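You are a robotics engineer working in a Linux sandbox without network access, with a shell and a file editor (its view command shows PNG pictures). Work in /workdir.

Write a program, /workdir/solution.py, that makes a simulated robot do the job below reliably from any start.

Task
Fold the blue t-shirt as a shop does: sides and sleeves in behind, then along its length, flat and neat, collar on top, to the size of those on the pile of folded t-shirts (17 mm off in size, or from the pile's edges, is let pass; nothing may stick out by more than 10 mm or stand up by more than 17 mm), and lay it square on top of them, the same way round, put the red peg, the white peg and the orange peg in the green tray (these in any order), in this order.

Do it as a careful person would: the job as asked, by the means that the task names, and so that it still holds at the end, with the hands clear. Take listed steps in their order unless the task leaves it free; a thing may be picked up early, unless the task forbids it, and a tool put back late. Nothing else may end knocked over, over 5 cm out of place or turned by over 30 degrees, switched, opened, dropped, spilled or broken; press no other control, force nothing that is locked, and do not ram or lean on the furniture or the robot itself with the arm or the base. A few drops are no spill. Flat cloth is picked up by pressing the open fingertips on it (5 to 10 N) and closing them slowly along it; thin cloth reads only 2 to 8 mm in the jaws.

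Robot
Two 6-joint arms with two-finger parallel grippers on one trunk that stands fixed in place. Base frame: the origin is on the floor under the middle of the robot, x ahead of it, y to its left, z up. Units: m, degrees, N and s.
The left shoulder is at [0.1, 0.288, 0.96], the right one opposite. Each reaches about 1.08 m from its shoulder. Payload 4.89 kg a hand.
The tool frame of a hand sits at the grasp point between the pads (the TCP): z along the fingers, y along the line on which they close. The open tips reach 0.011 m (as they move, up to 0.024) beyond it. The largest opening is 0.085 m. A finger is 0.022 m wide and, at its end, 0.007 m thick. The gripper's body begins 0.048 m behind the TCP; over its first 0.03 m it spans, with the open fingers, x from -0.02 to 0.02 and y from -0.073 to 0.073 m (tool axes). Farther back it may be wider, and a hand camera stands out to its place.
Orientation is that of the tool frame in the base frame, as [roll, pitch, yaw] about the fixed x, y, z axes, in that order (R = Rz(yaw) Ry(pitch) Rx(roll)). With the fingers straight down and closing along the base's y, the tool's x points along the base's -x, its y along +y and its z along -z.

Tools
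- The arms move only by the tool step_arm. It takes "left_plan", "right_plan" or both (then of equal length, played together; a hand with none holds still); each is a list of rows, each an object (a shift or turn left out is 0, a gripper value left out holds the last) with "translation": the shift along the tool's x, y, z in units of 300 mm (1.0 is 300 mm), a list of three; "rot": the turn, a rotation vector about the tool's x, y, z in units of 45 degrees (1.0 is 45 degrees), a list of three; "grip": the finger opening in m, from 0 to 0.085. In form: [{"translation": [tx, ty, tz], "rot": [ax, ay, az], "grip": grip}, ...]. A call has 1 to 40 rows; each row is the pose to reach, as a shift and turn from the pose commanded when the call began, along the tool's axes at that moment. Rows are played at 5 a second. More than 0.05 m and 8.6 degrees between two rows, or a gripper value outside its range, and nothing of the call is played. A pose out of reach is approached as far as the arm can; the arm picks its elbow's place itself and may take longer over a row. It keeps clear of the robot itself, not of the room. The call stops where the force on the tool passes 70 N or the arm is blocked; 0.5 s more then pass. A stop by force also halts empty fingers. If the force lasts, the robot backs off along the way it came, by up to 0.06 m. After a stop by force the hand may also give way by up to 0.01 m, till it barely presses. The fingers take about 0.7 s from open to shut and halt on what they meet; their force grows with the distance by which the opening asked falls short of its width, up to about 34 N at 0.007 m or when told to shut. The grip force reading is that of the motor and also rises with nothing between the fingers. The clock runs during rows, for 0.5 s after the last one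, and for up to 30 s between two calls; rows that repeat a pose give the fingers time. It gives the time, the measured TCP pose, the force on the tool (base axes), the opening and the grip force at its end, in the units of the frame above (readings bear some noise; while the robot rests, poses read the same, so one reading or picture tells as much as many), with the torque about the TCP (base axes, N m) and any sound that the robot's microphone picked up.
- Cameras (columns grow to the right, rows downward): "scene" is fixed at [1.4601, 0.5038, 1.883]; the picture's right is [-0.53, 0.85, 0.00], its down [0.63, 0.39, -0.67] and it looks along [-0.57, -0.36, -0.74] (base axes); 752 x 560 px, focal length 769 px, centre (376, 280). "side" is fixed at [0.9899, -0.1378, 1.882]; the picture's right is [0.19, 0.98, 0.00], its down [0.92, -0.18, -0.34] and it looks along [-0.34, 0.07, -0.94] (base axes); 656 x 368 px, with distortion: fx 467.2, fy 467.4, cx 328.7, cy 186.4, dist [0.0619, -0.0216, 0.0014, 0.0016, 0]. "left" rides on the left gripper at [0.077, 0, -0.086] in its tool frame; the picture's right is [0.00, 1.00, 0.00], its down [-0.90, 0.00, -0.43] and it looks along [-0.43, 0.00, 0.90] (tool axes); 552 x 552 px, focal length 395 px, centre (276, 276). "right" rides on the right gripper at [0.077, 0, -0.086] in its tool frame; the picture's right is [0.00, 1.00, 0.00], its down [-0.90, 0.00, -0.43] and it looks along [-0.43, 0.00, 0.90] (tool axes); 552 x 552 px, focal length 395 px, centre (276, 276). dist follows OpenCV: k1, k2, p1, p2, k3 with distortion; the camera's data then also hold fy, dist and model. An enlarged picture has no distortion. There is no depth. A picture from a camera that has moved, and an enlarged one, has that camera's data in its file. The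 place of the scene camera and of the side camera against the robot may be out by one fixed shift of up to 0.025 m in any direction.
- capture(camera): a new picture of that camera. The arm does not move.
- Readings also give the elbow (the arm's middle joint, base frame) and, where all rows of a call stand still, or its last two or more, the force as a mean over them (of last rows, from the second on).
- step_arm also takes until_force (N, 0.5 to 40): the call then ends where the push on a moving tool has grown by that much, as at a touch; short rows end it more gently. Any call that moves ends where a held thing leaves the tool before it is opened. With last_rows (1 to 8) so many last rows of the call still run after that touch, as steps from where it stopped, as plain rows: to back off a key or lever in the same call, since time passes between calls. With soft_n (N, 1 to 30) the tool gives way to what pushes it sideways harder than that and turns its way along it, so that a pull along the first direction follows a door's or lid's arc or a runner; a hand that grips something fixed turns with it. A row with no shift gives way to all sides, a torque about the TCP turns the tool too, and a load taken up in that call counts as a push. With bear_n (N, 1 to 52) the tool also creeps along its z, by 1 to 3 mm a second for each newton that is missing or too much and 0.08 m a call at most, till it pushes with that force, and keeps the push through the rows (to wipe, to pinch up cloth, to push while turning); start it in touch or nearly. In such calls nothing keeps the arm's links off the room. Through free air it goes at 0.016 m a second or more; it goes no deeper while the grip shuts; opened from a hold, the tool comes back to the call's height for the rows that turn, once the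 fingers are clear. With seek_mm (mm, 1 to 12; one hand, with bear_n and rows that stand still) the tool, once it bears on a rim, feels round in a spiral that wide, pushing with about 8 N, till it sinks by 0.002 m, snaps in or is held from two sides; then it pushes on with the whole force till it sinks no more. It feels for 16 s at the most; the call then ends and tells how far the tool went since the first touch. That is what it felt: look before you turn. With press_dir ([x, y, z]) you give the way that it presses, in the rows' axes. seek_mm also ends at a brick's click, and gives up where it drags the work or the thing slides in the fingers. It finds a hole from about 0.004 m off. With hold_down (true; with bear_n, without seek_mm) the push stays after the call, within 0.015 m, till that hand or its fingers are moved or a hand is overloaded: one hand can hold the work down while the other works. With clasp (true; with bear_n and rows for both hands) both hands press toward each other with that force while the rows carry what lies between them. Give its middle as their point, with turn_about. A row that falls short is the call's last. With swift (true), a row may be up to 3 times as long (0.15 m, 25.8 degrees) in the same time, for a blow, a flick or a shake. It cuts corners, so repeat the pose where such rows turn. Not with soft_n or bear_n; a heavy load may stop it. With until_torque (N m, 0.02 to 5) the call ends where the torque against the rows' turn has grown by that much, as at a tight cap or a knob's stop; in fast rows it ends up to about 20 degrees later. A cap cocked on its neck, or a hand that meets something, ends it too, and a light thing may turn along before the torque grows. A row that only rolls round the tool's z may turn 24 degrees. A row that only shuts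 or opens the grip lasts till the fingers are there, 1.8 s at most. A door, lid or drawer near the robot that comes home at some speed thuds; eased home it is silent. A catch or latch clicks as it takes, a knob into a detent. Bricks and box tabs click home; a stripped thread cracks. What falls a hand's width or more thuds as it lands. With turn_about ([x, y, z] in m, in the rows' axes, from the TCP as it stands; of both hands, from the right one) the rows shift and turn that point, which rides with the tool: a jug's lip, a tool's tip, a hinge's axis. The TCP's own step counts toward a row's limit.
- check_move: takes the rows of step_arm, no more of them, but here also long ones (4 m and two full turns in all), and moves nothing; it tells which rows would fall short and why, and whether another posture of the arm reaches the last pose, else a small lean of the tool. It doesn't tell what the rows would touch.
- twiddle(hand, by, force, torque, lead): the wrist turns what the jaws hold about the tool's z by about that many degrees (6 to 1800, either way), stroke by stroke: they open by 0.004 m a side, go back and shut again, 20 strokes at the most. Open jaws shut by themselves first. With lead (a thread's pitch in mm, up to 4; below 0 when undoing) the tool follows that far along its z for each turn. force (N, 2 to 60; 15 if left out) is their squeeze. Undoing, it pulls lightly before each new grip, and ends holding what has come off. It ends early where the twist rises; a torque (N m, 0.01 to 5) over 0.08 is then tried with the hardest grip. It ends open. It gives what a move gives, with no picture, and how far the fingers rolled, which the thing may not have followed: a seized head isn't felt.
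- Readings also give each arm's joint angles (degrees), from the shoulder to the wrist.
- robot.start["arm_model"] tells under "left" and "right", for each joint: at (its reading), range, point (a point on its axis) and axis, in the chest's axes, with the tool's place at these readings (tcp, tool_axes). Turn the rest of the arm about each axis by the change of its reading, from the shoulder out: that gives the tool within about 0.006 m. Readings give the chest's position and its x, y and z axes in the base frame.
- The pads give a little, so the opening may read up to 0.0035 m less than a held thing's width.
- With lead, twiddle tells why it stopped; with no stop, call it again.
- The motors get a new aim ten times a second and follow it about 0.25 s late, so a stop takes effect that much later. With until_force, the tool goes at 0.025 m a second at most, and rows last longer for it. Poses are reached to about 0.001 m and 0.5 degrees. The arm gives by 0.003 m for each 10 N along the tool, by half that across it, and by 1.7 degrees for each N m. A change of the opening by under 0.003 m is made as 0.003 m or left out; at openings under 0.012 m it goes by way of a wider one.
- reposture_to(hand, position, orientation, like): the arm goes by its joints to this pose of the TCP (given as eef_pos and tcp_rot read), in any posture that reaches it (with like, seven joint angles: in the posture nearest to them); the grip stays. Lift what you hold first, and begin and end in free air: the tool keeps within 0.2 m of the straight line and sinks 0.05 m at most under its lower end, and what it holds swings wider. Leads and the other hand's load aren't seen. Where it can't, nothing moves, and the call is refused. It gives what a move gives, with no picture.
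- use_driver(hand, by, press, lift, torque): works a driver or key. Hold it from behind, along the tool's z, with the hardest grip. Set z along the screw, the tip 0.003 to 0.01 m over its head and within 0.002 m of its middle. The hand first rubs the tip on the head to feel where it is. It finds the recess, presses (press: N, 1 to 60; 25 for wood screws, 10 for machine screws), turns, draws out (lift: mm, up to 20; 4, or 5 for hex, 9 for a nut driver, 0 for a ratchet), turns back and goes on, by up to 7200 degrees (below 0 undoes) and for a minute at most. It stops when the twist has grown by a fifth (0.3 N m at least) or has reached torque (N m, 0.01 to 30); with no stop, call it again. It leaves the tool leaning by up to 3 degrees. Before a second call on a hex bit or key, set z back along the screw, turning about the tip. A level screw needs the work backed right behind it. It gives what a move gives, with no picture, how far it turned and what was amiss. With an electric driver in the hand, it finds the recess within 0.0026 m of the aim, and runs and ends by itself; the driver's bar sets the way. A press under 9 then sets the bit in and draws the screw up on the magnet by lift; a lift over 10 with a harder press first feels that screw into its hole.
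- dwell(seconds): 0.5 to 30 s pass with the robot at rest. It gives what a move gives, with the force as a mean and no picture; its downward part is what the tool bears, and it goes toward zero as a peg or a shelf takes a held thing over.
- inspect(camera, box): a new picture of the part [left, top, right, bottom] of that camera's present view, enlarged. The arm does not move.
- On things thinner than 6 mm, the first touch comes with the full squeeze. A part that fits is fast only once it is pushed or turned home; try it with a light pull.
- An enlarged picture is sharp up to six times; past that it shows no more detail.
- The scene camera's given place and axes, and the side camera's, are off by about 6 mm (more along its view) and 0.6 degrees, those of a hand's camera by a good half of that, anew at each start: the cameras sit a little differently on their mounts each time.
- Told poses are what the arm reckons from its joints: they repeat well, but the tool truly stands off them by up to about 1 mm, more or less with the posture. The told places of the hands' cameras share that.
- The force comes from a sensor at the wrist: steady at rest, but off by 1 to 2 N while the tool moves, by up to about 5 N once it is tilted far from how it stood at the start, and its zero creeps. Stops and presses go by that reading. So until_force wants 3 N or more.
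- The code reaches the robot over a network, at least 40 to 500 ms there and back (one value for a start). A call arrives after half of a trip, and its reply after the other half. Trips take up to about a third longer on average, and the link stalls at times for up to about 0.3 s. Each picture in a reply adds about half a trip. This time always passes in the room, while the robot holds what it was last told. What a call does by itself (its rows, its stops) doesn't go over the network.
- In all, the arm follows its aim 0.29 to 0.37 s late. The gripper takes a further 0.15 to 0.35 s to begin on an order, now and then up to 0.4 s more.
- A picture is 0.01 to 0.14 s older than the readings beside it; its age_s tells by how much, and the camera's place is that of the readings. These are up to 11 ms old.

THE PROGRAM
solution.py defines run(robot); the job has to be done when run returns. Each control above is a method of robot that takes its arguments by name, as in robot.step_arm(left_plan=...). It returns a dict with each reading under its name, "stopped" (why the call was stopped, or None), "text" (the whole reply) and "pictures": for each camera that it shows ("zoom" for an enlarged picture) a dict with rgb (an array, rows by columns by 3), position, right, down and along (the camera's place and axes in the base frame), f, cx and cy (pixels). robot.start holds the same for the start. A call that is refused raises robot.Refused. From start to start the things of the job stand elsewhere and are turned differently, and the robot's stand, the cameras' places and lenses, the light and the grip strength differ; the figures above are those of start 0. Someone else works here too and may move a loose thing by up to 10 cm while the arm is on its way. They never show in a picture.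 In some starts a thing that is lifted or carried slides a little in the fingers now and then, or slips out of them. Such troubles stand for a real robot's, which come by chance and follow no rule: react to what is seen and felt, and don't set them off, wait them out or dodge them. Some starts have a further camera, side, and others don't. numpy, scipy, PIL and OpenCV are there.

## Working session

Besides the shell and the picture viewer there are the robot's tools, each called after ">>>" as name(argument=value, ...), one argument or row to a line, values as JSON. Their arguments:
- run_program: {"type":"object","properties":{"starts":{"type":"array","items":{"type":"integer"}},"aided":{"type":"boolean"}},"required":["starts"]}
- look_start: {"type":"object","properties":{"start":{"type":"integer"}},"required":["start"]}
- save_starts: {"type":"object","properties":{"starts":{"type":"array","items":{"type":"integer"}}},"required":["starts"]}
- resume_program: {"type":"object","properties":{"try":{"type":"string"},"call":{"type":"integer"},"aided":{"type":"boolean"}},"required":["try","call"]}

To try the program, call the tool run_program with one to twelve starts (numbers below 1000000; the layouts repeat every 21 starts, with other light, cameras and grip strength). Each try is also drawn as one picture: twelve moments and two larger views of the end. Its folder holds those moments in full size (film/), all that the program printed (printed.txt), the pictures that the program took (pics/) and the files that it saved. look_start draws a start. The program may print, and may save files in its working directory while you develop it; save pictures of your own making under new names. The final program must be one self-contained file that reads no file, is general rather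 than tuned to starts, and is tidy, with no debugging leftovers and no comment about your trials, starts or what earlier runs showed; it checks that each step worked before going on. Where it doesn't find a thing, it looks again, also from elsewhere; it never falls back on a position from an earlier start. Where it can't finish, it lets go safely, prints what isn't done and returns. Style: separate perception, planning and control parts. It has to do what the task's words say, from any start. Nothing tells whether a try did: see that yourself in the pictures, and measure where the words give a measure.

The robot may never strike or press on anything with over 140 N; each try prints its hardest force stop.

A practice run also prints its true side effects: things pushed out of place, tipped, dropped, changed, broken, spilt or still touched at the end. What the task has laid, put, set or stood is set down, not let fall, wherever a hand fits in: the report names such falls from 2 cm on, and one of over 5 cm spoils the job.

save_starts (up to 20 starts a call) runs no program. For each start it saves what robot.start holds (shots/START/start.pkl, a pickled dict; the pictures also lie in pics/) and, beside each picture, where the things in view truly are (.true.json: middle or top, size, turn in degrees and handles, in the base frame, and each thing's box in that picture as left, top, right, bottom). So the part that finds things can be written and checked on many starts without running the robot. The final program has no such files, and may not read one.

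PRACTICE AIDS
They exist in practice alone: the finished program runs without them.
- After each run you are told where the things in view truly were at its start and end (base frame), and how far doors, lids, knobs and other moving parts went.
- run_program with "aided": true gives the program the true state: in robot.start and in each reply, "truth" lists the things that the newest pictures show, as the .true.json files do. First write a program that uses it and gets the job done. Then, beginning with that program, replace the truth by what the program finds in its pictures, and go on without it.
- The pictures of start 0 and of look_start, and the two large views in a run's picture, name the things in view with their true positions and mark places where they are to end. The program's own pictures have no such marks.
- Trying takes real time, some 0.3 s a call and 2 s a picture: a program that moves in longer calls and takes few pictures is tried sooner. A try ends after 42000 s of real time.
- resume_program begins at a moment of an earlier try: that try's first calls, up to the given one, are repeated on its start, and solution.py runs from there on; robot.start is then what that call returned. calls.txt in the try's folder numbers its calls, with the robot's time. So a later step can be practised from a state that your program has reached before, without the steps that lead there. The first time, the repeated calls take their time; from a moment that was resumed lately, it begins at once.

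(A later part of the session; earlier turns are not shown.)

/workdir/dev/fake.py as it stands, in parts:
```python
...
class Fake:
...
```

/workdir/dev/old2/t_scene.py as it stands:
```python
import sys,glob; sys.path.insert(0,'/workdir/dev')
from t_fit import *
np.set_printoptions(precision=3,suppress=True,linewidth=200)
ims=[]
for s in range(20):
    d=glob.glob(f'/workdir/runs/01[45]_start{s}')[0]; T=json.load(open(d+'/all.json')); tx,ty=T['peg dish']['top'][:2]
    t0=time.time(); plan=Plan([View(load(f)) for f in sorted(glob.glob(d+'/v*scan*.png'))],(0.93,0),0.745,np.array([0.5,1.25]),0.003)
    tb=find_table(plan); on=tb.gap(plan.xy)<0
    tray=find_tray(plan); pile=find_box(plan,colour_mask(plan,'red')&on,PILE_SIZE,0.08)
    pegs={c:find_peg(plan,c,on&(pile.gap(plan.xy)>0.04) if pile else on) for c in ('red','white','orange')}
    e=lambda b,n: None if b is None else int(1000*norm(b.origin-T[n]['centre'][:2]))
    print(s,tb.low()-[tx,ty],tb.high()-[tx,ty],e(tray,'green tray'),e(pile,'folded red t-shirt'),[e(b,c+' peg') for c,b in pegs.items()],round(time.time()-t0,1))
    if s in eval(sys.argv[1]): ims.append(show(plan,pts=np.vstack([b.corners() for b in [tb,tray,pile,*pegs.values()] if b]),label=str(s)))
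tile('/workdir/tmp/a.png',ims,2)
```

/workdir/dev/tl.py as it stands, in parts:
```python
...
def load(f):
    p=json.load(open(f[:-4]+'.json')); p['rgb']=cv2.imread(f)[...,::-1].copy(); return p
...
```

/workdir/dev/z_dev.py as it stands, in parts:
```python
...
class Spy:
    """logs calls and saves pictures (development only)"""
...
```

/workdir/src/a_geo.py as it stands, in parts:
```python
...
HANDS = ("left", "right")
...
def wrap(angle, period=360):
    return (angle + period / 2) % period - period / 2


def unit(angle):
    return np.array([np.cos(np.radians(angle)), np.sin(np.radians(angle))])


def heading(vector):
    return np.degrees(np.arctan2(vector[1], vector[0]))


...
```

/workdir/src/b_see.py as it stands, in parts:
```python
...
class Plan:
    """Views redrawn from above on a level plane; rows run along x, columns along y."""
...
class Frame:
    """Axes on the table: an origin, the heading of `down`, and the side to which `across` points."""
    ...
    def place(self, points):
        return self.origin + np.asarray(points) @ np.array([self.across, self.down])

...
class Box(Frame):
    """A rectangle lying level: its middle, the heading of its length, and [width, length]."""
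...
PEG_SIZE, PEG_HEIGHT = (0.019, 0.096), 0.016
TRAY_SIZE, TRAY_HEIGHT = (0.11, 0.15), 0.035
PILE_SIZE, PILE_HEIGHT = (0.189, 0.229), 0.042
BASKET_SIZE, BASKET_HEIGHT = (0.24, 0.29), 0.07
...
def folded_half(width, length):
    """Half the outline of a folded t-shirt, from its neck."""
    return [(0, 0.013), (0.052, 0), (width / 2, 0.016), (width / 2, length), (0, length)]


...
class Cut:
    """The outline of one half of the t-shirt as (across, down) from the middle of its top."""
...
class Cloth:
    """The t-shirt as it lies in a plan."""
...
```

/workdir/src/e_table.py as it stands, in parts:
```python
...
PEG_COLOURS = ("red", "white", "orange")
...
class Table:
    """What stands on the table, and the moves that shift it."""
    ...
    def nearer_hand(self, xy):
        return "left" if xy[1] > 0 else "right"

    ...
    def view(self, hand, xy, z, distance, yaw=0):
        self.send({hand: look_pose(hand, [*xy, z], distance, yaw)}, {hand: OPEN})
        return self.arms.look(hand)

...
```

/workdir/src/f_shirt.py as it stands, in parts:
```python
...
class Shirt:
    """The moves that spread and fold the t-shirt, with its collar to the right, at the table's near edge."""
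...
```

```bash
cd /workdir; cat src/f_shirt.py dev/z_dev.py dev/x2.py dev/lay.py dev/fake.py dev/tl.py
```

```text
# ---------------------------------------------------------------------------
# The job: the t-shirt
# ---------------------------------------------------------------------------

FOLDED_WIDTH, FOLDED_LENGTH = 0.186, 0.218


class Shirt:
    """The moves that spread and fold the t-shirt, with its collar to the right, at the table's near edge."""

    def __init__(self, table, y):
        self.table, self.arms, self.y = table, table.arms, y
        self.z, self.edge = table.z, table.edge

    def see(self, xy=None, height=0.004, distance=0.58):
        xy = [self.edge + 0.2, self.y] if xy is None else xy
        view = self.table.view(self.table.nearer_hand(xy), xy, self.z, distance)
        cloth = Cloth(Plan([view], xy, self.z + height, 0.75 * distance, 0.002 if distance > 0.45 else 0.0015))
        if cloth.plan.area(cloth.mask) < 0.008:
            raise Trouble("the t-shirt was not found")
        return cloth

    def pinch(self, poses, opening=0.04):
        """Presses the open fingertips on the cloth and closes them."""
        arms = self.arms
        self.table.send({hand: np.r_[q[:2], q[2] + 0.06, q[3:]] for hand, q in poses.items()},
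                        dict.fromkeys(poses, opening))
        free = {hand: arms.force(hand)[2] for hand in poses}
        depth = 0.005 * arms.lower({hand: shifted(q, z=0.004) for hand, q in poses.items()}, 12)
        steps = dict.fromkeys(poses, depth)
        for _ in range(6):
            arms.play({hand: [shifted(arms.q[hand], z=-step)] for hand, step in steps.items()})
            pressed = {hand: arms.force(hand)[2] - free[hand] for hand in poses}
            steps = {hand: 0.003 if force < 1.2 else (7 - force) * ARM_GIVE
                     for hand, force in pressed.items() if not 4.5 < force < 11}
            if not steps:
                break
        arms.grip(dict.fromkeys(poses, 0))

    def carry(self, ways, pace=QUICK, rest=0):
        """Moves hands that hold the cloth."""
        arrived = self.arms.move(ways, pace, gentle=True, rest=rest)
        if any(self.arms.opening(hand) < 0.0012 for hand in ways):
            raise Trouble("the t-shirt is not in the fingers")
        if not arrived:
            raise Trouble(f"a move with the t-shirt was stopped: {self.arms.reply['stopped']}")

    def stretch(self, most):
        """Draws the hands apart till the cloth is taut; gives half their distance."""
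        arms = self.arms
        arms.move({hand: shifted(arms.q[hand], [0, SIDE[hand] * most / 2]) for hand in HANDS}, CREEP, until_force=3)
        log('   span', norm(arms.q["left"][:3] - arms.q["right"][:3]))  #dev
        return norm(arms.q["left"][:3] - arms.q["right"][:3]) / 2

    def lay(self, y, half, drop, edgewise):
        """Lays the hanging sheet down towards the robot and lets go."""
        end = self.edge + 0.045
        leans = np.linspace(30, 38, 7) if edgewise else np.linspace(45, 20, 7)
        stations = [pair(end + z + 0.015, y, self.z + z, half, lean, edgewise)
                    for z, lean in zip(np.linspace(drop, 0.04, 6), leans)]
        self.carry({hand: shifted(q, [0.005, 0], 0.03) for hand, q in stations[0].items()}, rest=2)
        self.carry(through(*stations, pair(end, y, self.z + 0.016, half, leans[-1], edgewise)), (0.06, 15))
        self.let_go()

    def let_go(self):
        arms = self.arms
        arms.play({hand: [shifted(arms.q[hand], z=0.004)] * 3 for hand in HANDS}, dict.fromkeys(HANDS, 0.028))
        arms.move({hand: shifted(arms.q[hand], -0.04 * axes(arms.q[hand])[:2, 2], 0.03) for hand in HANDS}, STEADY)

    def smooth_off(self, onward, height, opening=0.025):
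        """Lets go and strokes the freed edge flat, with the fingertips at that height."""
        arms = self.arms
        arms.play({hand: [shifted(arms.q[hand], z=0.003)] * 3 for hand in HANDS}, dict.fromkeys(HANDS, opening))
        ways = {}
        for hand in HANDS:
            q = arms.q[hand]
            lean = q[4:] - 0.7 * onward * (q[4:] @ onward)
            ways[hand] = [tips_at(q[:2] + way * onward, self.z + z, q[3], lean, opening)
                          for way, z in ((0.025, height), (0.06, height), (0.07, height + 0.03))]
        arms.move(ways, SLOW)

    def out_of_basket(self):
        arms, hand = self.arms, "left"
        for depth in (0.057, 0.04, 0.025):
            view = self.table.view(hand, self.table.basket.origin, self.z, 0.42)
            middle = Cloth(Plan([view], self.table.basket.origin, self.z + 0.05, 0.26)).points.mean(0)
            grasp = within_reach(hand, hang_pose(hand, np.r_[middle, self.z + depth], 22))
            self.table.send({hand: shifted(grasp, z=0.07)}, {hand: 0.04})
            arms.lower({hand: grasp})
            arms.grip({hand: 0})
            arms.lift([hand], 0.1)
            if arms.opening(hand) > 0.0012:
                return self.carry({hand: hang_pose(hand, np.r_[middle - [0.04, 0], self.z + 0.48])})
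        raise Trouble("the t-shirt could not be taken from the basket")

    def take_far_tip(self, cloth):
        end, inward = cloth.tip(np.array([1, 0]))
        point = end + 0.016 * unit(inward)
        self.pinch({"right": pinch_pose("right", point, self.z, inward + 90, outward("right", point), 0.04)})
        self.carry({"right": hang_pose("right", np.r_[point - [0.05, 0], self.z + 0.3])})

    def catch_lowest(self, holder, y, length):
        """Lets the t-shirt hang from one hand and takes its lowest tip with the other."""
        arms, hand = self.arms, OTHER[holder]
        axis, top, tip = np.array([self.edge + 0.12, y]), self.z + 0.12 + length, None
        arms.robot.tag = 'hang'  #dev
        for _ in range(4):
            self.carry({holder: hang_pose(holder, np.r_[axis, top])}, rest=2)
            tip = np.r_[axis, self.z + 0.13] if tip is None else tip
            arms.move({hand: side_look_pose(hand, tip, 42)}, grip={hand: OPEN}, rest=3)
            views = [arms.look(hand)]
            tip = lowest_in_view(views[0], axis)
            log('   lowest', tip)  #dev
            if tip is None or not 0.1 < tip[2] - self.z < 0.18:
                top, tip = top + (-0.1 if tip is None else self.z + 0.13 - tip[2]), None
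                continue
            arms.move({hand: side_look_pose(hand, tip, -5)})
            views.append(arms.look(hand))
            point = lowest_in_views(views, tip)
            log('   catch', point)  #dev
            if point is not None:
                grasp = pose(point, point[2], arms.q[hand][3], 62 * unit(arms.q[hand][3]))
                grasp[:3] += 0.018 * axes(grasp)[:, 2]
                arms.move({hand: [shifted(grasp, -0.08 * unit(grasp[3])), grasp]}, STEADY)
                arms.grip({hand: 0})
                if arms.opening(hand) > 0.0012:
                    return
                arms.move({hand: shifted(grasp, -0.1 * unit(grasp[3]))}, STEADY, {hand: OPEN})
        raise Trouble("the lowest tip of the t-shirt was not caught")

    def lay_across(self, holder, y):
        """Brings the hand at the top and the hand at the lowest tip level, and lays the t-shirt down."""
        top, bottom = self.arms.q[holder][:3], self.arms.q[OTHER[holder]][:3]
        half, ways = norm(top - bottom) / 2 - 0.02, {hand: [] for hand in HANDS}
        for share in (0.33, 0.67, 1):
            middle = (top + bottom) / 2 * (1 - share) + share * np.array([self.edge + 0.22, y, self.z + 0.4])
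            arm = half * np.array([0, SIDE[holder] * np.sin(share * np.pi / 2), np.cos(share * np.pi / 2)])
            ways[holder].append(hang_pose(holder, middle + arm))
            ways[OTHER[holder]].append(hang_pose(OTHER[holder], middle - arm))
        self.carry(ways)
        half = self.stretch(0.16) - 0.004
        snap(self.arms, 'dhang')  #dev
        self.lay(y, half, 0.29, False)

    def lay_by_side(self, poses, span, drop):
        self.pinch(poses)
        lifted = {hand: shifted(self.arms.q[hand], [-0.03, -SIDE[hand] * 0.005], 0.15) for hand in HANDS}
        self.carry(through(lifted, pair(self.edge + 0.2, self.y, self.z + drop + 0.06, span / 2, 30, True)))
        half = self.stretch(0.1) - 0.003
        snap(self.arms, 'sidehang')  #dev
        self.lay(self.y, half, drop, True)

    def side_poses(self, frame, points):
        return {hand: pinch_pose(hand, point, self.z, frame.angle + 90, 90 * SIDE[hand], 0.04)
                for hand, point in by_side(frame.place(points)).items()}

    def open_diagonal(self, cloth):
        """From a t-shirt laid down by a cuff and the opposite hem corner, lays it down by one side."""
        corner, inward = cloth.tip(np.array([0, 1]))
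        shoulder = cloth.frame.place(Cut.SHOULDER + [-0.004, 0.014])
        self.lay_by_side({"left": pinch_pose("left", corner + 0.014 * unit(inward), self.z, inward + 90, 90, 0.04),
                          "right": pinch_pose("right", shoulder, self.z, cloth.frame.angle + 90, -90, 0.04)},
                         0.33, 0.39)

    def hem_corner(self, cloth):
        hem = cloth.edge([0.11, 0.3], [0, 1])[1]
        return np.array([cloth.edge([0, hem - 0.025], [1, 0])[0], hem])

    def turn_sheet(self, cloth):
        points = [Cut.SHOULDER + [-0.004, 0.014], self.hem_corner(cloth) - [0.018, 0.014]]
        self.lay_by_side(self.side_poses(cloth.frame, points), 0.33, 0.39)

    def fold_first_side(self, cloth):
        """Lifts the face-up t-shirt by the far fold line and lays it face down, the flap on top."""
        points = [[0.096, 0.04], self.hem_corner(cloth) - [0.058, 0.016]]
        self.lay_by_side(self.side_poses(cloth.frame, points), points[1][1] - 0.055, 0.33)

    def fold_second_side(self, cloth):
        """Turns the far side over by its cuff and its hem corner."""
        frame, corner = cloth.frame, self.hem_corner(cloth)
        downs = np.linspace(0.06, corner[1] - 0.03, 5)
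        near = np.polyfit(downs, [cloth.edge([0, down], [-1, 0])[0] for down in downs], 1)
        log('   near', near, 'corner', corner)  #dev
        sleeve = (Cut.CUFF_TOP - Cut.SHOULDER) / norm(Cut.CUFF_TOP - Cut.SHOULDER)
        if VARIANT['cuff'] == 0:
            cuff, slant = cloth.edge((Cut.CUFF_TOP + Cut.CUFF_LOW) / 2, sleeve, 0.015) - 0.014 * sleeve, heading(sleeve)
        else:
            cuff, slant = frame.local(cloth.tip(frame.across)[0]) - [0.018, 0], 0
        log('   cuff', cuff)  #dev
        holds = {"right": (cuff, slant), "left": (corner - [0.012, 0.022], 0)}
        poses = {hand: pinch_pose(hand, frame.place(point), self.z, heading(frame.place(unit(slant)) - frame.origin),
                                  90 * SIDE[hand], 0.035) for hand, (point, slant) in holds.items()}
        self.pinch(poses, 0.035)
        ways = {hand: [] for hand in HANDS}
        for hand, (point, slant) in holds.items():
            fold = np.polyval(near, point[1]) + FOLDED_WIDTH
            radius, q = point[0] - fold, poses[hand]
            twist = -2 * wrap(q[3] - frame.angle, 180)
            for share in (0.11, 0.28, 0.5, 0.72, 0.86, 1):
                across, up = radius * unit(180 * share)
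                ways[hand].append(pose(frame.place([fold + across + VARIANT['short'] * share, point[1]]),
                                       self.z + 0.006 + 0.014 * share + 0.85 * up, q[3] + share * twist,
                                       q[4:] * (1 - share) + 40 * share * frame.across))
        self.carry(ways, STEADY)
        self.smooth_off(-frame.across, 0.01)

    def end_poses(self, cloth, down, inset, height, opening, far):
        """A near and a far hand on the corners of one end of the folded strip, leaning apart."""
        sides = [cloth.edge([0, np.clip(down, 0.05, Cut.HEM[1] - 0.04)], [sign, 0])[0] - sign * inset for sign in (1, -1)]
        points = sorted(cloth.frame.place([[side, down] for side in sides]), key=lambda point: point[0])
        return {hand: pinch_pose(hand, point, self.z + height, cloth.frame.angle, 0, opening, least)
                for hand, point, least in zip((OTHER[far], far), points, (18, -10))}

    def fold_hem(self, cloth):
        """Brings the hem over to the shoulders."""
        frame = cloth.frame
        hold = cloth.edge([0, 0.3], [0, 1], 0.06)[1] - 0.014
        log('   hem', hold + 0.014, 'edges', np.array([[cloth.edge([0, v], [s, 0])[0] for v in np.linspace(0.05, 0.39, 5)] for s in (1, -1)]).round(3).tolist())  #dev
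        poses = self.end_poses(cloth, hold, 0.024, 0.001, 0.04, "left" if self.y > -0.03 else "right")
        self.pinch(poses)
        ways = {hand: [] for hand in HANDS}
        radius = hold - FOLDED_LENGTH
        for hand, q in poses.items():
            across = frame.local(q[:2])[0]
            for share in (0.11, 0.28, 0.5, 0.72, 0.86, 1):
                along, up = radius * unit(180 * share)
                ways[hand].append(pose(frame.place([across, FOLDED_LENGTH + along + 0.016 * share]),
                                       self.z + 0.008 + 0.02 * share + 0.8 * up, q[3],
                                       q[4:] + 35 * max(1.5 * share - 0.5, 0) * frame.down))
        self.carry(ways, STEADY)
        self.smooth_off(-frame.down, 0.02)

    def see_packet(self, xy, angle, height=0.012):
        cloth = self.see(xy, height, 0.36)
        cloth.fit(mirrored(folded_half(FOLDED_WIDTH, FOLDED_LENGTH)), (1,), range(int(angle) - 30, int(angle) + 31, 3))
        log('   packet', cloth.edge([0, 0.1], [0, 1], 0.06)[1], 'edges', np.array([[cloth.edge([0, v], [s, 0])[0] for v in np.linspace(0.04, 0.2, 5)] for s in (1, -1)]).round(3).tolist())  #dev
        return cloth

    def turn_onto(self, cloth, pile):
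        """Lifts the face-down packet by its open end and lays it face up on the pile."""
        frame = cloth.frame
        poses = self.end_poses(cloth, VARIANT['hold'], 0.026, 0.005, 0.05, "right" if frame.origin[1] < 0.03 else "left")
        self.pinch(poses, 0.05)
        middle = np.mean([frame.local(q[:2])[0] for q in poses.values()])
        hanging = cloth.edge([0, 0.1], [0, 1], 0.06)[1] - VARIANT['hold'] - 0.018
        turn = wrap(pile.angle + 180 - frame.angle)

        def over_table(down, z, lean):
            return {hand: pose(frame.place([frame.local(q[:2])[0], down]), self.z + z, q[3], q[4:] + lean * frame.down)
                    for hand, q in poses.items()}

        def over_pile(laid, z, lean):
            return {hand: pose(pile.place([middle - frame.local(q[:2])[0], 0.113 - laid]), self.z + PILE_HEIGHT + z,
                               q[3] + turn, q[4:] + lean * pile.down) for hand, q in poses.items()}

        self.carry(through(over_table(0.04, 0.05, 10), over_table(0.1, hanging, 5), over_table(0.08, hanging + 0.075, 0),
                           over_pile(-0.005, hanging + 0.03, 0)), STEADY, rest=3)
        snap(self.arms, 'turnhang')  #dev
        self.carry(through(over_pile(-0.005, hanging, 0), over_pile(0.3 * hanging, 0.82 * hanging, 12),
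                           over_pile(0.75 * hanging, 0.4 * hanging, 28), over_pile(hanging, 0.02, 38)), (0.03, 6))
        snap(self.arms, 'laid')  #dev
        self.smooth_off(-pile.down, PILE_HEIGHT + 0.014, 0.03)


import time, json
np.set_printoptions(precision=3,suppress=True,linewidth=200)
_log=None
def log(*a):
    global _log
    if _log is None: _log=open('log.txt','w')
    print(*a,file=_log,flush=True)
class Spy:
    """logs calls and saves pictures (development only)"""
    def __init__(s,r):
        s.r=r; s.start=r.start; s.n=0; s.t0=time.time(); s.clock=r.start['clock']; s.Refused=r.Refused; s.tag='v'
        s.truth={t['name']:t for t in r.start.get('truth',[])}
    def step_arm(s,**kw):
        t=time.time(); r=s.r.step_arm(**kw); s.n+=1
        txt=''
        for h in HANDS:
            if h+'_plan' in kw:
                n=len(kw[h+'_plan']); M=Rotation.from_euler("xyz",r[h+"_tcp_rot"],degrees=True).as_matrix(); q=pose_from_axes(r[h+'_eef_pos']+PAD_END*M[:,2],M,0)
                if norm(q[:3]-rest_pose(h)[:3])>0.01: txt+=f" | {h[0]} {q[:3]} {np.round(q[3:]).astype(int)} F{np.round(r[h+'_wrist_force'],1)} w{r[h+'_gripper_width']}"
        log(f"#{s.n} t{r['clock']:.0f}+{r['clock']-s.clock:.1f} {n}r R{time.time()-s.t0:.0f}{txt} {(r['stopped'] or '')[:110]} {r.get('sound') or ''}")
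        s.clock=r['clock']; return r
    def capture(s,camera):
        r=s.r.capture(camera=camera); s.n+=1
        s.truth.update({t['name']:t for t in r.get('truth',[])})
        t={t['name']:t for t in r.get('truth',[])}.get('blue t-shirt'); p=r['pictures'][camera]
        log(f'#{s.n} PIC',camera,s.tag,*(('own',t['own_corners'],'neck',t['neck'],'top',t['top_z']) if t and s.tag[:3] not in ('the','sca') else ()))
        name=f'v{s.n:03d}_{s.tag}'
        cv2.imwrite(name+'.png',p['rgb'][...,::-1])
        json.dump({k:np.asarray(v).tolist() for k,v in p.items() if k!='rgb'}|{'truth':t,'all':r.get('truth'),'gains':np.asarray(s.arms.gains.get(camera,1.0)).tolist()},open(name+'.json','w'))
        return r
    def __getattr__(s,k): return getattr(s.r,k)
def snap(a,tag,cam='scene'):
    a.robot.tag=tag; a.robot.capture(cam)
def spied(robot):
    s=Spy(robot); s.arms=Arms(s); return s.arms
def true(a,*names):
    log('   TRUE',*[(n,a.robot.truth[n]['centre'],a.robot.truth[n]['yaw']) for n in names if n in a.robot.truth])
VARIANT={}
def tag(a,t): a.robot.tag=t
def make_room(t):
    y=min(max(np.clip(t.pile.high()[1]+0.26,0,0.16),t.tray.high()[1]+0.27),t.basket.origin[1]-0.18)
    for i,c in enumerate(sorted(PEG_COLOURS,key=lambda c:t.pegs[c].origin[1])):
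        if t.pegs[c].low()[1]<y+0.36: t.move_peg(c,Box([t.edge+0.1,t.tray.low()[1]-0.045-0.05*i],0,PEG_SIZE))
    log('stage',y); return y
def spread(t,s):
    a=t.arms
    for k in range(4):
        s.take_far_tip(cloth) if k else s.take_far_tip(s.first)
        s.catch_lowest('right',s.y,0.53); s.lay_across('right',s.y)
        tag(a,'d2'); cloth=s.see()
        if cloth.fit(DIAGONAL)>0.8 and cloth.frame.down[1]>0: break
    else: raise Trouble('no d2')
    s.open_diagonal(cloth)
    for k in range(4):
        tag(a,'side'); cloth=s.see(); cloth.fit(SPREAD); up=cloth.shows_print(); log('   print',up)
        if cloth.share<0.5 or cloth.frame.across[0]<0: raise Trouble('not open')
        if up and cloth.share>0.72: return cloth
        s.turn_sheet(cloth)
    raise Trouble('not flat')
def fold(t,s,cloth):
    a=t.arms
    s.fold_first_side(cloth); tag(a,'one'); cloth=s.see(distance=0.52); cloth.fit(SPREAD)
    s.fold_second_side(cloth); tag(a,'strip'); cloth=s.see([t.edge+0.14,s.y],0.01,0.44); cloth.fit(mirrored(folded_half(FOLDED_WIDTH,Cut.HEM[1])),(1,),range(60,121,3))
    s.fold_hem(cloth); tag(a,'back'); return s.see_packet(cloth.frame.place([0,0.11]),cloth.frame.angle)
def stack(t,s,cloth,home):
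    a=t.arms; P=('folded red t-shirt','folded white t-shirt')
    yo=max(t.tray.high()[1]+0.295,-0.05); box=Box(cloth.frame.place([0,0.11]),cloth.frame.angle,PILE_SIZE); goal=box.moved([t.edge+0.125,yo+0.11],90)
    hand=t.nearer_hand((box.origin+goal.origin)/2)
    t.slide(hand,[level_pose(hand,b.origin,t.z+0.012,b.angle-90,OPEN) for b in blended([box,goal])],OPEN,4)
    p=t.see_pile(); slot=p.moved([t.edge+0.12,yo-0.15],270); x=t.tray.high()[0]+0.165
    via=[p.moved([max(p.origin[0],x),p.origin[1]]),p.moved([x,min(t.tray.high()[1]+0.15,slot.origin[1])],270)] if p.origin[1]<t.tray.high()[1]+0.1 else [p.moved([x+0.03,slot.origin[1]],270)]
    t.drag('right',[p]+via+[slot],PILE_HEIGHT,15); t.pile=slot; p=t.see_pile(); true(a,*P)
    tag(a,'packet'); cloth=s.see_packet(goal.origin,90)
    s.turn_onto(cloth,p); tag(a,'pile'); s.see_packet(p.origin,p.angle,PILE_HEIGHT+0.01); true(a,*P)
    back=[p]+via[::-1]+[home]
    if VARIANT['home']==0: t.drag('right',back,PILE_HEIGHT+0.01,15)
    else:
        g=home.moved([np.clip(home.origin[0],x,0.93),home.origin[1]],180+np.clip(wrap(home.angle-180),-10,20)); t.push(p,g,90,0.003,10)
    t.pile=home; t.see_pile(True); true(a,*P); log('home',home.origin,home.angle); tag(a,'pile'); s.see_packet(t.pile.origin,t.pile.angle,PILE_HEIGHT+0.01)
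def run(robot):
    a=spied(robot); t=Table(a); t.feel_top(); n=layout(a); k=ORDER.index(n)
    VARIANT.update(cuff=k%2,short=(0.008,0.0)[k//2%2],hold=(0.028,0.02)[k//4%2],home=int(k%3==0)); log('layout',n,VARIANT)
    try:
        y=make_room(t); s=Shirt(t,y); home=t.see_pile(); basket=t.basket
        if home.high()[1]>y-0.25:
            goal=home.moved([max(home.origin[0],t.tray.high()[0]+0.16),home.origin[1]-(home.high()[1]-y+0.26)])
            t.drag('right',[home,home.moved([goal.origin[0],home.origin[1]]),goal],PILE_HEIGHT,15); t.pile=goal
        gap=min(y,basket.low()[1]-0.2); tag(a,'basket')
        s.out_of_basket(); s.catch_lowest('left',gap,0.4); s.lay_across('left',gap)
        if basket.low()[1]<y+0.3:
            b=t.see_basket(); goal=b.moved([t.edge+0.535,b.origin[1]+0.09*np.sin(np.radians(b.angle))],0); t.push(b,goal,0,0.035); t.basket=goal; t.see_basket(); true(a,'wicker basket')
        tag(a,'d1'); s.first=s.see([t.edge+0.2,gap])
        stack(t,s,fold(t,s,spread(t,s)),home)
        if t.basket is not basket:
            b=t.see_basket(); t.push(b,basket,180 if 0 else 180,0.04,0,True) if 0 else pull(t,b,basket); t.basket=basket; t.see_basket(); true(a,'wicker basket'); log('wanted',basket.origin,basket.angle)
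    except Trouble as e: print('trouble',e); log('TROUBLE',e); snap(a,'trouble')
def pull(t,b,basket): t.push(b,basket,180,0.04,0,True)
ORDER=[0,4,13,16,6,9,10,2,7,11,1,17]
PEGS={0: [0.733, 0.391], 1: [0.669, 0.201], 2: [0.734, 0.434], 3: [0.719, 0.449], 4: [0.693, 0.719], 5: [0.692, 0.247], 6: [0.654, 0.245], 7: [0.707, 0.324], 8: [0.651, 0.222], 9: [0.675, 0.413], 10: [0.681, 0.488], 11: [0.715, 0.6], 12: [0.742, 0.236], 13: [0.694, 0.081], 14: [0.676, 0.232], 15: [0.697, 0.258], 16: [0.667, 0.075], 17: [0.654, 0.402], 18: [0.645, 0.436], 19: [0.671, 0.146]}
def layout(a):
    c=np.array(a.robot.truth['red peg']['centre'][:2]); return min(PEGS,key=lambda i:np.linalg.norm(c-PEGS[i]))
"""dry run: checks row limits and reach without the simulator"""
import sys,pickle,os,json
os.chdir('/workdir/tmp')
src=open('/workdir/solution.py').read(); G={}; exec(src,G); globals().update({k:v for k,v in G.items() if not k.startswith('__')})
class Fake:
    class Refused(Exception): pass
    def __init__(s,n):
        s.start=pickle.load(open(f'/workdir/shots/{n}/start.pkl','rb')); s.state=dict(s.start); s.n=0
        T=[]
        for c in ('scene','left','right'):
            d=json.load(open(f'/workdir/shots/{n}/pics/000_{c}.true.json')); T+=d if isinstance(d,list) else d.get('things',d)
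        s.start['truth']=T
    def step_arm(s,**kw):
        s.n+=1; k=3 if kw.get('swift') else 1; st=s.state=dict(s.state); st['stopped']=None
        for h in HANDS:
            if h+'_plan' not in kw: continue
            p0=np.array(st[h+'_eef_pos']); R0=Rotation.from_euler('xyz',st[h+'_tcp_rot'],degrees=True).as_matrix(); p,R=p0,R0
            rows=kw[h+'_plan']
            if 'until_force' in kw: rows=rows[:max(1,len(rows)//2)]; st['stopped']='force'
            for i,r in enumerate(rows):
                p1=p0+R0@np.array(r['translation'])*0.3; R1=R0@turned(np.array(r['rot'])*45)
                if norm(p1-p)>0.05*k or angle_between(R,R1)>8.6*k: print('  LIMIT',s.n,h,i,norm(p1-p),angle_between(R,R1))
                if not reachable(h,pose_from_axes(p1+PAD_END*R1[:,2],R1,0),-0.004): print('  REACH',s.n,h,i,pose_from_axes(p1+PAD_END*R1[:,2],R1,0))
                p,R=p1,R1
                if 'grip' in r: st[h+'_gripper_width']=max(r['grip'],0.003)
            st[h+'_eef_pos']=p.tolist(); st[h+'_tcp_rot']=Rotation.from_matrix(R).as_euler('xyz',degrees=True).tolist()
        st['clock']+=0.2*len(rows)+0.9
        return st
    def capture(s,camera): return {'pictures':s.start['pictures']}
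import sys,json,time,glob,os
for _f in sorted(glob.glob('/workdir/src/[a-c]*.py')): exec(compile(open(_f).read(),_f,'exec'))
np.set_printoptions(precision=3,suppress=True,linewidth=200)
def load(f):
    p=json.load(open(f[:-4]+'.json')); p['rgb']=cv2.imread(f)[...,::-1].copy(); return p
def show(plan,lines=(),label='',pts=()):
    o=plan.rgb.astype('f4'); o=np.clip(255*(o/max(1,np.percentile(o.max(-1),90))*0.85)**0.85,0,255).astype('u1')[...,::-1].copy()
    o[~plan.seen]//=2
    for L,c in lines:
        for p in L:
            r,cc=(p-plan.corner)/plan.step; cv2.circle(o,(int(round(cc)),int(round(r))),0,c,-1)
    for p in pts:
        r,cc=(np.array(p[:2])-plan.corner)/plan.step; cv2.drawMarker(o,(int(round(cc)),int(round(r))),(0,0,255),0,7,1)
    o=o[::-1,::-1].copy(); cv2.putText(o,label,(3,13),0,0.42,(0,0,0),3);cv2.putText(o,label,(3,13),0,0.42,(0,255,255),1); return o
def tile(out,ims,cols):
    H=max(i.shape[0] for i in ims);W=max(i.shape[1] for i in ims)
    ims=[cv2.copyMakeBorder(i,0,H-i.shape[0],0,W-i.shape[1],0) for i in ims]
    while len(ims)%cols: ims.append(np.zeros_like(ims[0]))
    cv2.imwrite(out,np.vstack([np.hstack(ims[r:r+cols]) for r in range(0,len(ims),cols)]))
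```

```bash
cd /workdir; ls runs; ls runs/015* | head -40; cat dev/t_scene.py; cat dev/pl.py dev/mont.py
```

```text
002_start1
003_start10
004_start1
004_start10
004_start11
004_start4
005_start1
006_start10
006_start14
006_start15
006_start17
006_start2
006_start8
007_start10
007_start17
007_start18
007_start9
008_start0
008_start10
008_start17
008_start18
008_start2
008_start3
008_start9
009_start9
010_start1
010_start10
010_start11
010_start13
010_start4
010_start5
010_start6
010_start7
011_start13
012_start13
013_start13
014_start0
014_start1
014_start2
014_start3
014_start4
014_start5
014_start6
014_start7
014_start8
014_start9
015_start10
015_start11
015_start12
015_start13
015_start14
015_start15
015_start16
015_start17
015_start18
015_start19
016_start0
016_start13
016_start16
016_start4
016_start6
016_start9
runs/015_start10:
all.json
calls.txt
film
film.png
log.txt
pics
printed.txt
solution.py
v002_scan0l.json
v002_scan0l.png
v003_scan0r.json
v003_scan0r.png
v005_scan1l.json
v005_scan1l.png
v006_scan1r.json
v006_scan1r.png
v008_scan2l.json
v008_scan2l.png
v009_scan2r.json
v009_scan2r.png
v011_basket.json
v011_basket.png
v012_pile.json
v012_pile.png
v014_pegs.json
v014_pegs.png
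v015_tray.json
v015_tray.png

runs/015_start11:
all.json
calls.txt
film
film.png
log.txt
pics
printed.txt
solution.py
v002_scan0l.json
exec(open('/workdir/dev/tl.py').read())
ims=[]
def search(views,tb,z,finder,*args,step=0.003,half=0.45):
    res=[]
    for v in views:
        plan=Plan([v],v.on_plane(v.centre,z),z,half,step); res.append(finder(plan,tb.gap(plan.xy)<0,*args))
    return min(res,key=lambda r:r[1])
for s in range(20):
    d=glob.glob(f'/workdir/runs/01[45]_start{s}')[0]; T=json.load(open(d+'/all.json')); tx,ty=T['peg dish']['top'][:2]
    t0=time.time(); P={h:[load(f) for f in sorted(glob.glob(d+f'/v*scan?{h}.png'))] for h in 'lr'}; G={h:white_balance(P[h]) for h in P}
    views=[View(p,G[h]) for h in P for p in P[h]]
    plan=Plan(views,(0.93,0),0.74,np.array([0.5,1.25]),0.003); tb=find_table(plan)
    R={'green tray':search(views,tb,0.77,find_tray),'folded red t-shirt':search(views,tb,0.778,find_pile),'wicker basket':search(views,tb,0.805,find_basket)}
    for c in ('red','white','orange'): R[c+' peg']=search(views,tb,0.752,find_peg,c,step=0.002)
    R2={'folded red t-shirt':search([View(load(glob.glob(d+'/v*pile.png')[0]),G['r'])],tb,0.778,find_pile,step=0.002,half=0.3),'wicker basket':search([View(load(glob.glob(d+'/v*basket.png')[0]),G['l'])],tb,0.805,find_basket,step=0.002,half=0.3)}
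    def e(n,b,m):
        if b is None: return None
        t=T[n]; return f"{1000*norm(b.origin-t['centre'][:2]):.0f}/{wrap(b.angle-t.get('yaw',t.get('yaw_deg',0))+(90 if 'fold' in n else 0),360 if 'fold' in n else 90):.0f}/{m:.2f}"
    print(s,np.log(G['l'])[::2].round(2),np.log(G['r'])[::2].round(2),((np.r_[tb.low(),tb.high()]-[tx-.1,ty-.275,tx+.6,ty+1.05])*1000).round(),*[e(n,*r) for n,r in R.items()],'|',*[e(n,*r) for n,r in R2.items()],round(time.time()-t0,1))
    if s in eval(sys.argv[1]): ims.append(show(plan,pts=np.vstack([b.corners() for b in [tb]+[r[0] for r in R.values()] if b]),label=str(s)))
tile('/workdir/tmp/a.png',ims,2)
"""pl.py cols step half files...: top-down views"""
import sys; sys.path.insert(0,'/workdir/dev')
from t_fit import *
import os
cols,step,half=int(sys.argv[1]),float(sys.argv[2])/1000,float(sys.argv[3]); ims=[]
for f in sys.argv[4:]:
    if not os.path.exists(f): continue
    p=load(f); v=View(p); t=p.get('truth'); c=v.on_plane(v.centre,0.745)
    if t and norm(np.array(t['centre'][:2])-c)<0.2: c=t['centre']
    z=0.79 if 'pile' in f else 0.745
    plan=Plan([v],c,z,half,step); im=show(plan,label=f.split('/')[-2].replace('start','')+' '+f.split('/')[-1][:-4])
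    if t:
        for k,q in enumerate(t['own_corners']+[t['neck']]):
            r,cc=im.shape[0]-(np.array(q[:2])-plan.corner)/step; cv2.putText(im,'0123n'[k],(int(cc)-4,int(r)+4),0,0.4,(0,255,255),1)
    ims.append(im)
tile('/workdir/tmp/a.png',ims,cols)
#!/usr/bin/env python3
"""mont.py out cols size files..."""
import sys,cv2,numpy as np,os
out,cols,size=sys.argv[1],int(sys.argv[2]),int(sys.argv[3]); ims=[]
for f in sys.argv[4:]:
    im=cv2.imread(f)
    if im is None: continue
    s=size/max(im.shape[:2]); im=cv2.resize(im,None,fx=s,fy=s,interpolation=cv2.INTER_AREA if s<1 else cv2.INTER_CUBIC)
    p=f.split('/'); lab=(p[-3][-10:]+' ' if len(p)>2 and p[-2] in('pics','film') else p[-2][-10:]+' ' if len(p)>1 else '')+p[-1][:-4]
    cv2.putText(im,lab,(3,14),0,0.45,(0,0,0),3);cv2.putText(im,lab,(3,14),0,0.45,(0,255,255),1)
    ims.append(im)
H=max(i.shape[0] for i in ims);W=max(i.shape[1] for i in ims)
ims=[cv2.copyMakeBorder(i,0,H-i.shape[0],0,W-i.shape[1],0) for i in ims]
while len(ims)%cols: ims.append(np.zeros_like(ims[0]))
cv2.imwrite(out,np.vstack([np.hstack(ims[r:r+cols]) for r in range(0,len(ims),cols)]))
```

```bash
cd /workdir; cat > dev/fake2.py <<'EOF'
"""dry run of the whole chain with ideal perception"""
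exec(open('/workdir/dev/fake.py').read())
import glob,traceback
def truth(n): return json.load(open(glob.glob(f'/workdir/runs/01[45]_start{n}')[0]+'/all.json'))
def fake_table(T):
    def init(s,arms):
        s.arms,s.z=arms,0.74; tx,ty=T['peg dish']['top'][:2]
        s.top=Box([tx+0.25,ty+0.3875],90,[0.7,1.325]); s.edge=tx-0.1
        yaw=lambda n:T[n].get('yaw',T[n].get('yaw_deg',0))
        s.tray=Box([tx,ty],90,TRAY_SIZE)
        s.pegs={c:Box(T[c+' peg']['centre'],yaw(c+' peg'),PEG_SIZE) for c in PEG_COLOURS}
        s.basket=Box(T['wicker basket']['centre'],wrap(yaw('wicker basket'),180),BASKET_SIZE); s.shirt=s.basket.origin
        s.pile=Box(T['folded red t-shirt']['centre'],(yaw('folded red t-shirt')+90)%360,PILE_SIZE)
        print('  pile',s.pile.origin,s.pile.angle,'basket',s.basket.origin,s.basket.angle,'tray',tx,ty)
    Table.__init__=init
    def locate(s,name,xy,finder,height,*details,hand=None,distance=0.42):
        s.view(hand or s.nearer_hand(xy),xy,s.z+height,distance)
        return s.pile if 'pile' in name else s.basket if 'basket' in name else s.pegs[details[0]]
    Table.locate=locate
def drawn(xy,poly,z=0.745,half=0.45):
    plan=Plan([],xy,z,half); plan.seen[:]=True; plan.rgb[:]=(160,120,70)
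    cv2.fillPoly(plan.rgb,[np.round((np.array(poly)-plan.corner)/plan.step)[:,::-1].astype('i4')],(40,90,200)); return Cloth(plan)
def full(half): return [np.array(p) for p in half]+[np.array(p)*[-1,1] for p in half[::-1]]
def see(s,xy=None,height=0.004,distance=0.58):
    xy=[s.edge+0.2,s.y] if xy is None else xy
    s.table.view(s.table.nearer_hand(xy),xy,s.z,distance); t=s.arms.robot.tag; e=s.edge
    if t in('d1','d2'):
        f=Frame((0,0),50,-1); a,b=f.place(Cut.CUFF_TOP*[-1,1]),f.place(Cut.HEM); f=Frame((0,0),50+90-heading(f.place(Cut.HEM*[-1,1])-f.place(Cut.CUFF_TOP*[-1,1])+0*a),-1)
        f=Frame((0,0),140,-1); m=(f.place(Cut.CUFF_TOP*[-1,1])+f.place(Cut.HEM))/2; f=Frame(np.array([e+0.06,xy[1]])-m,140,-1)
        f=Frame((0,0),38,1); m=(f.place(Cut.CUFF_TOP*[1,1])+f.place(Cut.HEM*[-1,1]))/2
        best=None
        for side in (1,-1):
            for ang in range(0,180):
                f=Frame((0,0),ang,side); a,b=f.place(Cut.CUFF_TOP*[-1,1]),f.place(Cut.HEM)
                if abs(a[0]-b[0])<0.01 and f.place(Cut.CUFF_TOP)[0]>a[0] and b[1]>a[1]: best=Frame(np.array([e+0.05,xy[1]])-(a+b)/2,ang,side)
        return drawn(xy,best.place([Cut.CUFF_TOP*[-1,1],Cut.SHOULDER*[-1,1],Cut.COLLAR*[-1,1]]+Cut.HALF[:7]+[(0,0.3)]))
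    if t=='side':
        c=drawn(xy,Frame([e+0.18,s.y-0.21],90,-1).place(Cut.HALF+[(-0.14,0.42),(-0.14,0.045),Cut.COLLAR*[-1,1]])); c.shows_print=lambda:True; return c
    if t=='one': return drawn(xy,Frame([e+0.14,s.y-0.21],90,-1).place(Cut.HALF+[(-0.095,0.42),(-0.095,0.02),Cut.COLLAR*[-1,1]]))
    if t=='strip': return drawn(xy,Frame([e+0.14,s.y-0.21],90,-1).place(full(folded_half(0.186,0.42))))
    ang=s.table.pile.angle if t=='pile' else 90
    return drawn(xy,Frame(np.array(xy)-0.11*unit(ang),ang).place(full(folded_half(0.186,0.218))))
Shirt.see=see
G['lowest_in_view']=lambda v,axis:np.r_[axis,0.87]
G['lowest_in_views']=lambda v,near:near
G['snap']=lambda *a:None
G['true']=lambda *a:None
_C=Cloth
def cloth(plan):
    if plan.z>0.785 and plan.z<0.795 and abs(plan.step-0.002)<1e-6 and plan.xy.shape[0]==260:
        c=plan.xy.mean((0,1)); return drawn(c,c+np.array([[.1,.1],[.1,-.1],[-.1,-.1],[-.1,.1]]))
    return _C(plan)
G['Cloth']=cloth
def capture(s,camera):
    s.n+=1; return {'pictures':{camera:s.r.start['pictures'][camera]}}
Spy.capture=capture
_step=Fake.step_arm
def step(s,**kw):
    st=_step(s,**kw)
    for h in HANDS:
        if h+'_plan' in kw and kw[h+'_plan'][-1].get('grip')==0.012: st[h+'_gripper_width']=0.015
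    return st
Fake.step_arm=step
for n in eval(sys.argv[1]):
    print('layout',n); T=truth(n); fake_table(T); f=Fake(0); G['layout']=lambda a:n; G['_log']=None
    try: G['run'](f)
    except Exception: traceback.print_exc(limit=-3)
    print('  clock',round(f.state['clock']),'calls',f.n)
EOF
sed -i 's/if .until_force. in kw: rows=rows\[:max(1,len(rows)\/\/2)\]; st\[.stopped.\]=.force./if kw.get("until_force",99)<=4: rows=rows[:max(1,len(rows)*2\/\/3)]; st["stopped"]="force"/' dev/fake.py; grep -n until dev/fake.py; ls shots | head -30; time python dev/fake2.py "[0,4,13,16,6,9,10,2,7,11,1,17]" 2>&1 | head -150
```

```text
19:            if kw.get("until_force",99)<=4: rows=rows[:max(1,len(rows)*2//3)]; st["stopped"]="force"
0
1
10
11
12
13
14
15
16
17
18
19
2
3
4
5
6
7
8
9
<string>:1002: RuntimeWarning: Mean of empty slice.
numpy/_core/_methods.py:136: RuntimeWarning: invalid value encountered in divide
  ret = um.true_divide(
Traceback (most recent call last):
  File "<string>", line 794, in send
  File "<string>", line 723, in travel
  File "<string>", line 709, in move
ValueError: cannot convert float NaN to integer
Traceback (most recent call last):
  File "<string>", line 794, in send
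  File "<string>", line 723, in travel
  File "<string>", line 709, in move
ValueError: cannot convert float NaN to integer
layout 0
  pile [ 1.025 -0.428] 343.0 basket [0.955 0.284] -7.0 tray 0.73 -0.54
trouble a part of the t-shirt lies out of reach
  clock 102 calls 57
layout 4
  pile [ 0.955 -0.068] 17.0 basket [0.906 0.586] -3.0 tray 0.68 -0.19
trouble a part of the t-shirt lies out of reach
  clock 101 calls 56
layout 13
  pile [ 0.896 -0.762] 7.0 basket [0.902 0.019] -4.0 tray 0.68 -0.79
  clock 72 calls 39
layout 16
  pile [ 0.909 -0.734] 33.0 basket [ 0.899 -0.008] 14.0 tray 0.68 -0.79
  clock 65 calls 34
layout 6
  pile [ 1.007 -0.692] 339.0 basket [0.91  0.114] 13.0 tray 0.68 -0.69
  clock 342 calls 176
layout 9
  pile [ 0.924 -0.414] 339.0 basket [0.905 0.292] -7.0 tray 0.68 -0.49
  clock 324 calls 175
layout 10
  pile [ 0.925 -0.288] 347.0 basket [0.905 0.444] 2.0 tray 0.68 -0.39
trouble a part of the t-shirt lies out of reach
  clock 148 calls 85
layout 2
  pile [ 0.968 -0.473] 344.0 basket [0.957 0.373] -17.0 tray 0.73 -0.44
trouble a part of the t-shirt lies out of reach
  clock 103 calls 57
layout 7
  pile [ 0.952 -0.602] 5.0 basket [0.954 0.146] 11.0 tray 0.73 -0.64
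trouble a thing lies out of reach
  clock 342 calls 179
layout 11
  pile [ 0.97 -0.19] 28.0 basket [0.95  0.531] -8.0 tray 0.73 -0.24
trouble a part of the t-shirt lies out of reach
  clock 93 calls 51
layout 1
  pile [ 0.936 -0.622] 16.0 basket [0.913 0.08 ] 17.0 tray 0.68 -0.74
  clock 346 calls 178
layout 17
  pile [ 1.001 -0.532] 357.0 basket [0.899 0.337] 9.0 tray 0.68 -0.49
  clock 314 calls 166
real	0m20.183s
user	0m19.709s
sys	0m0.539s
```

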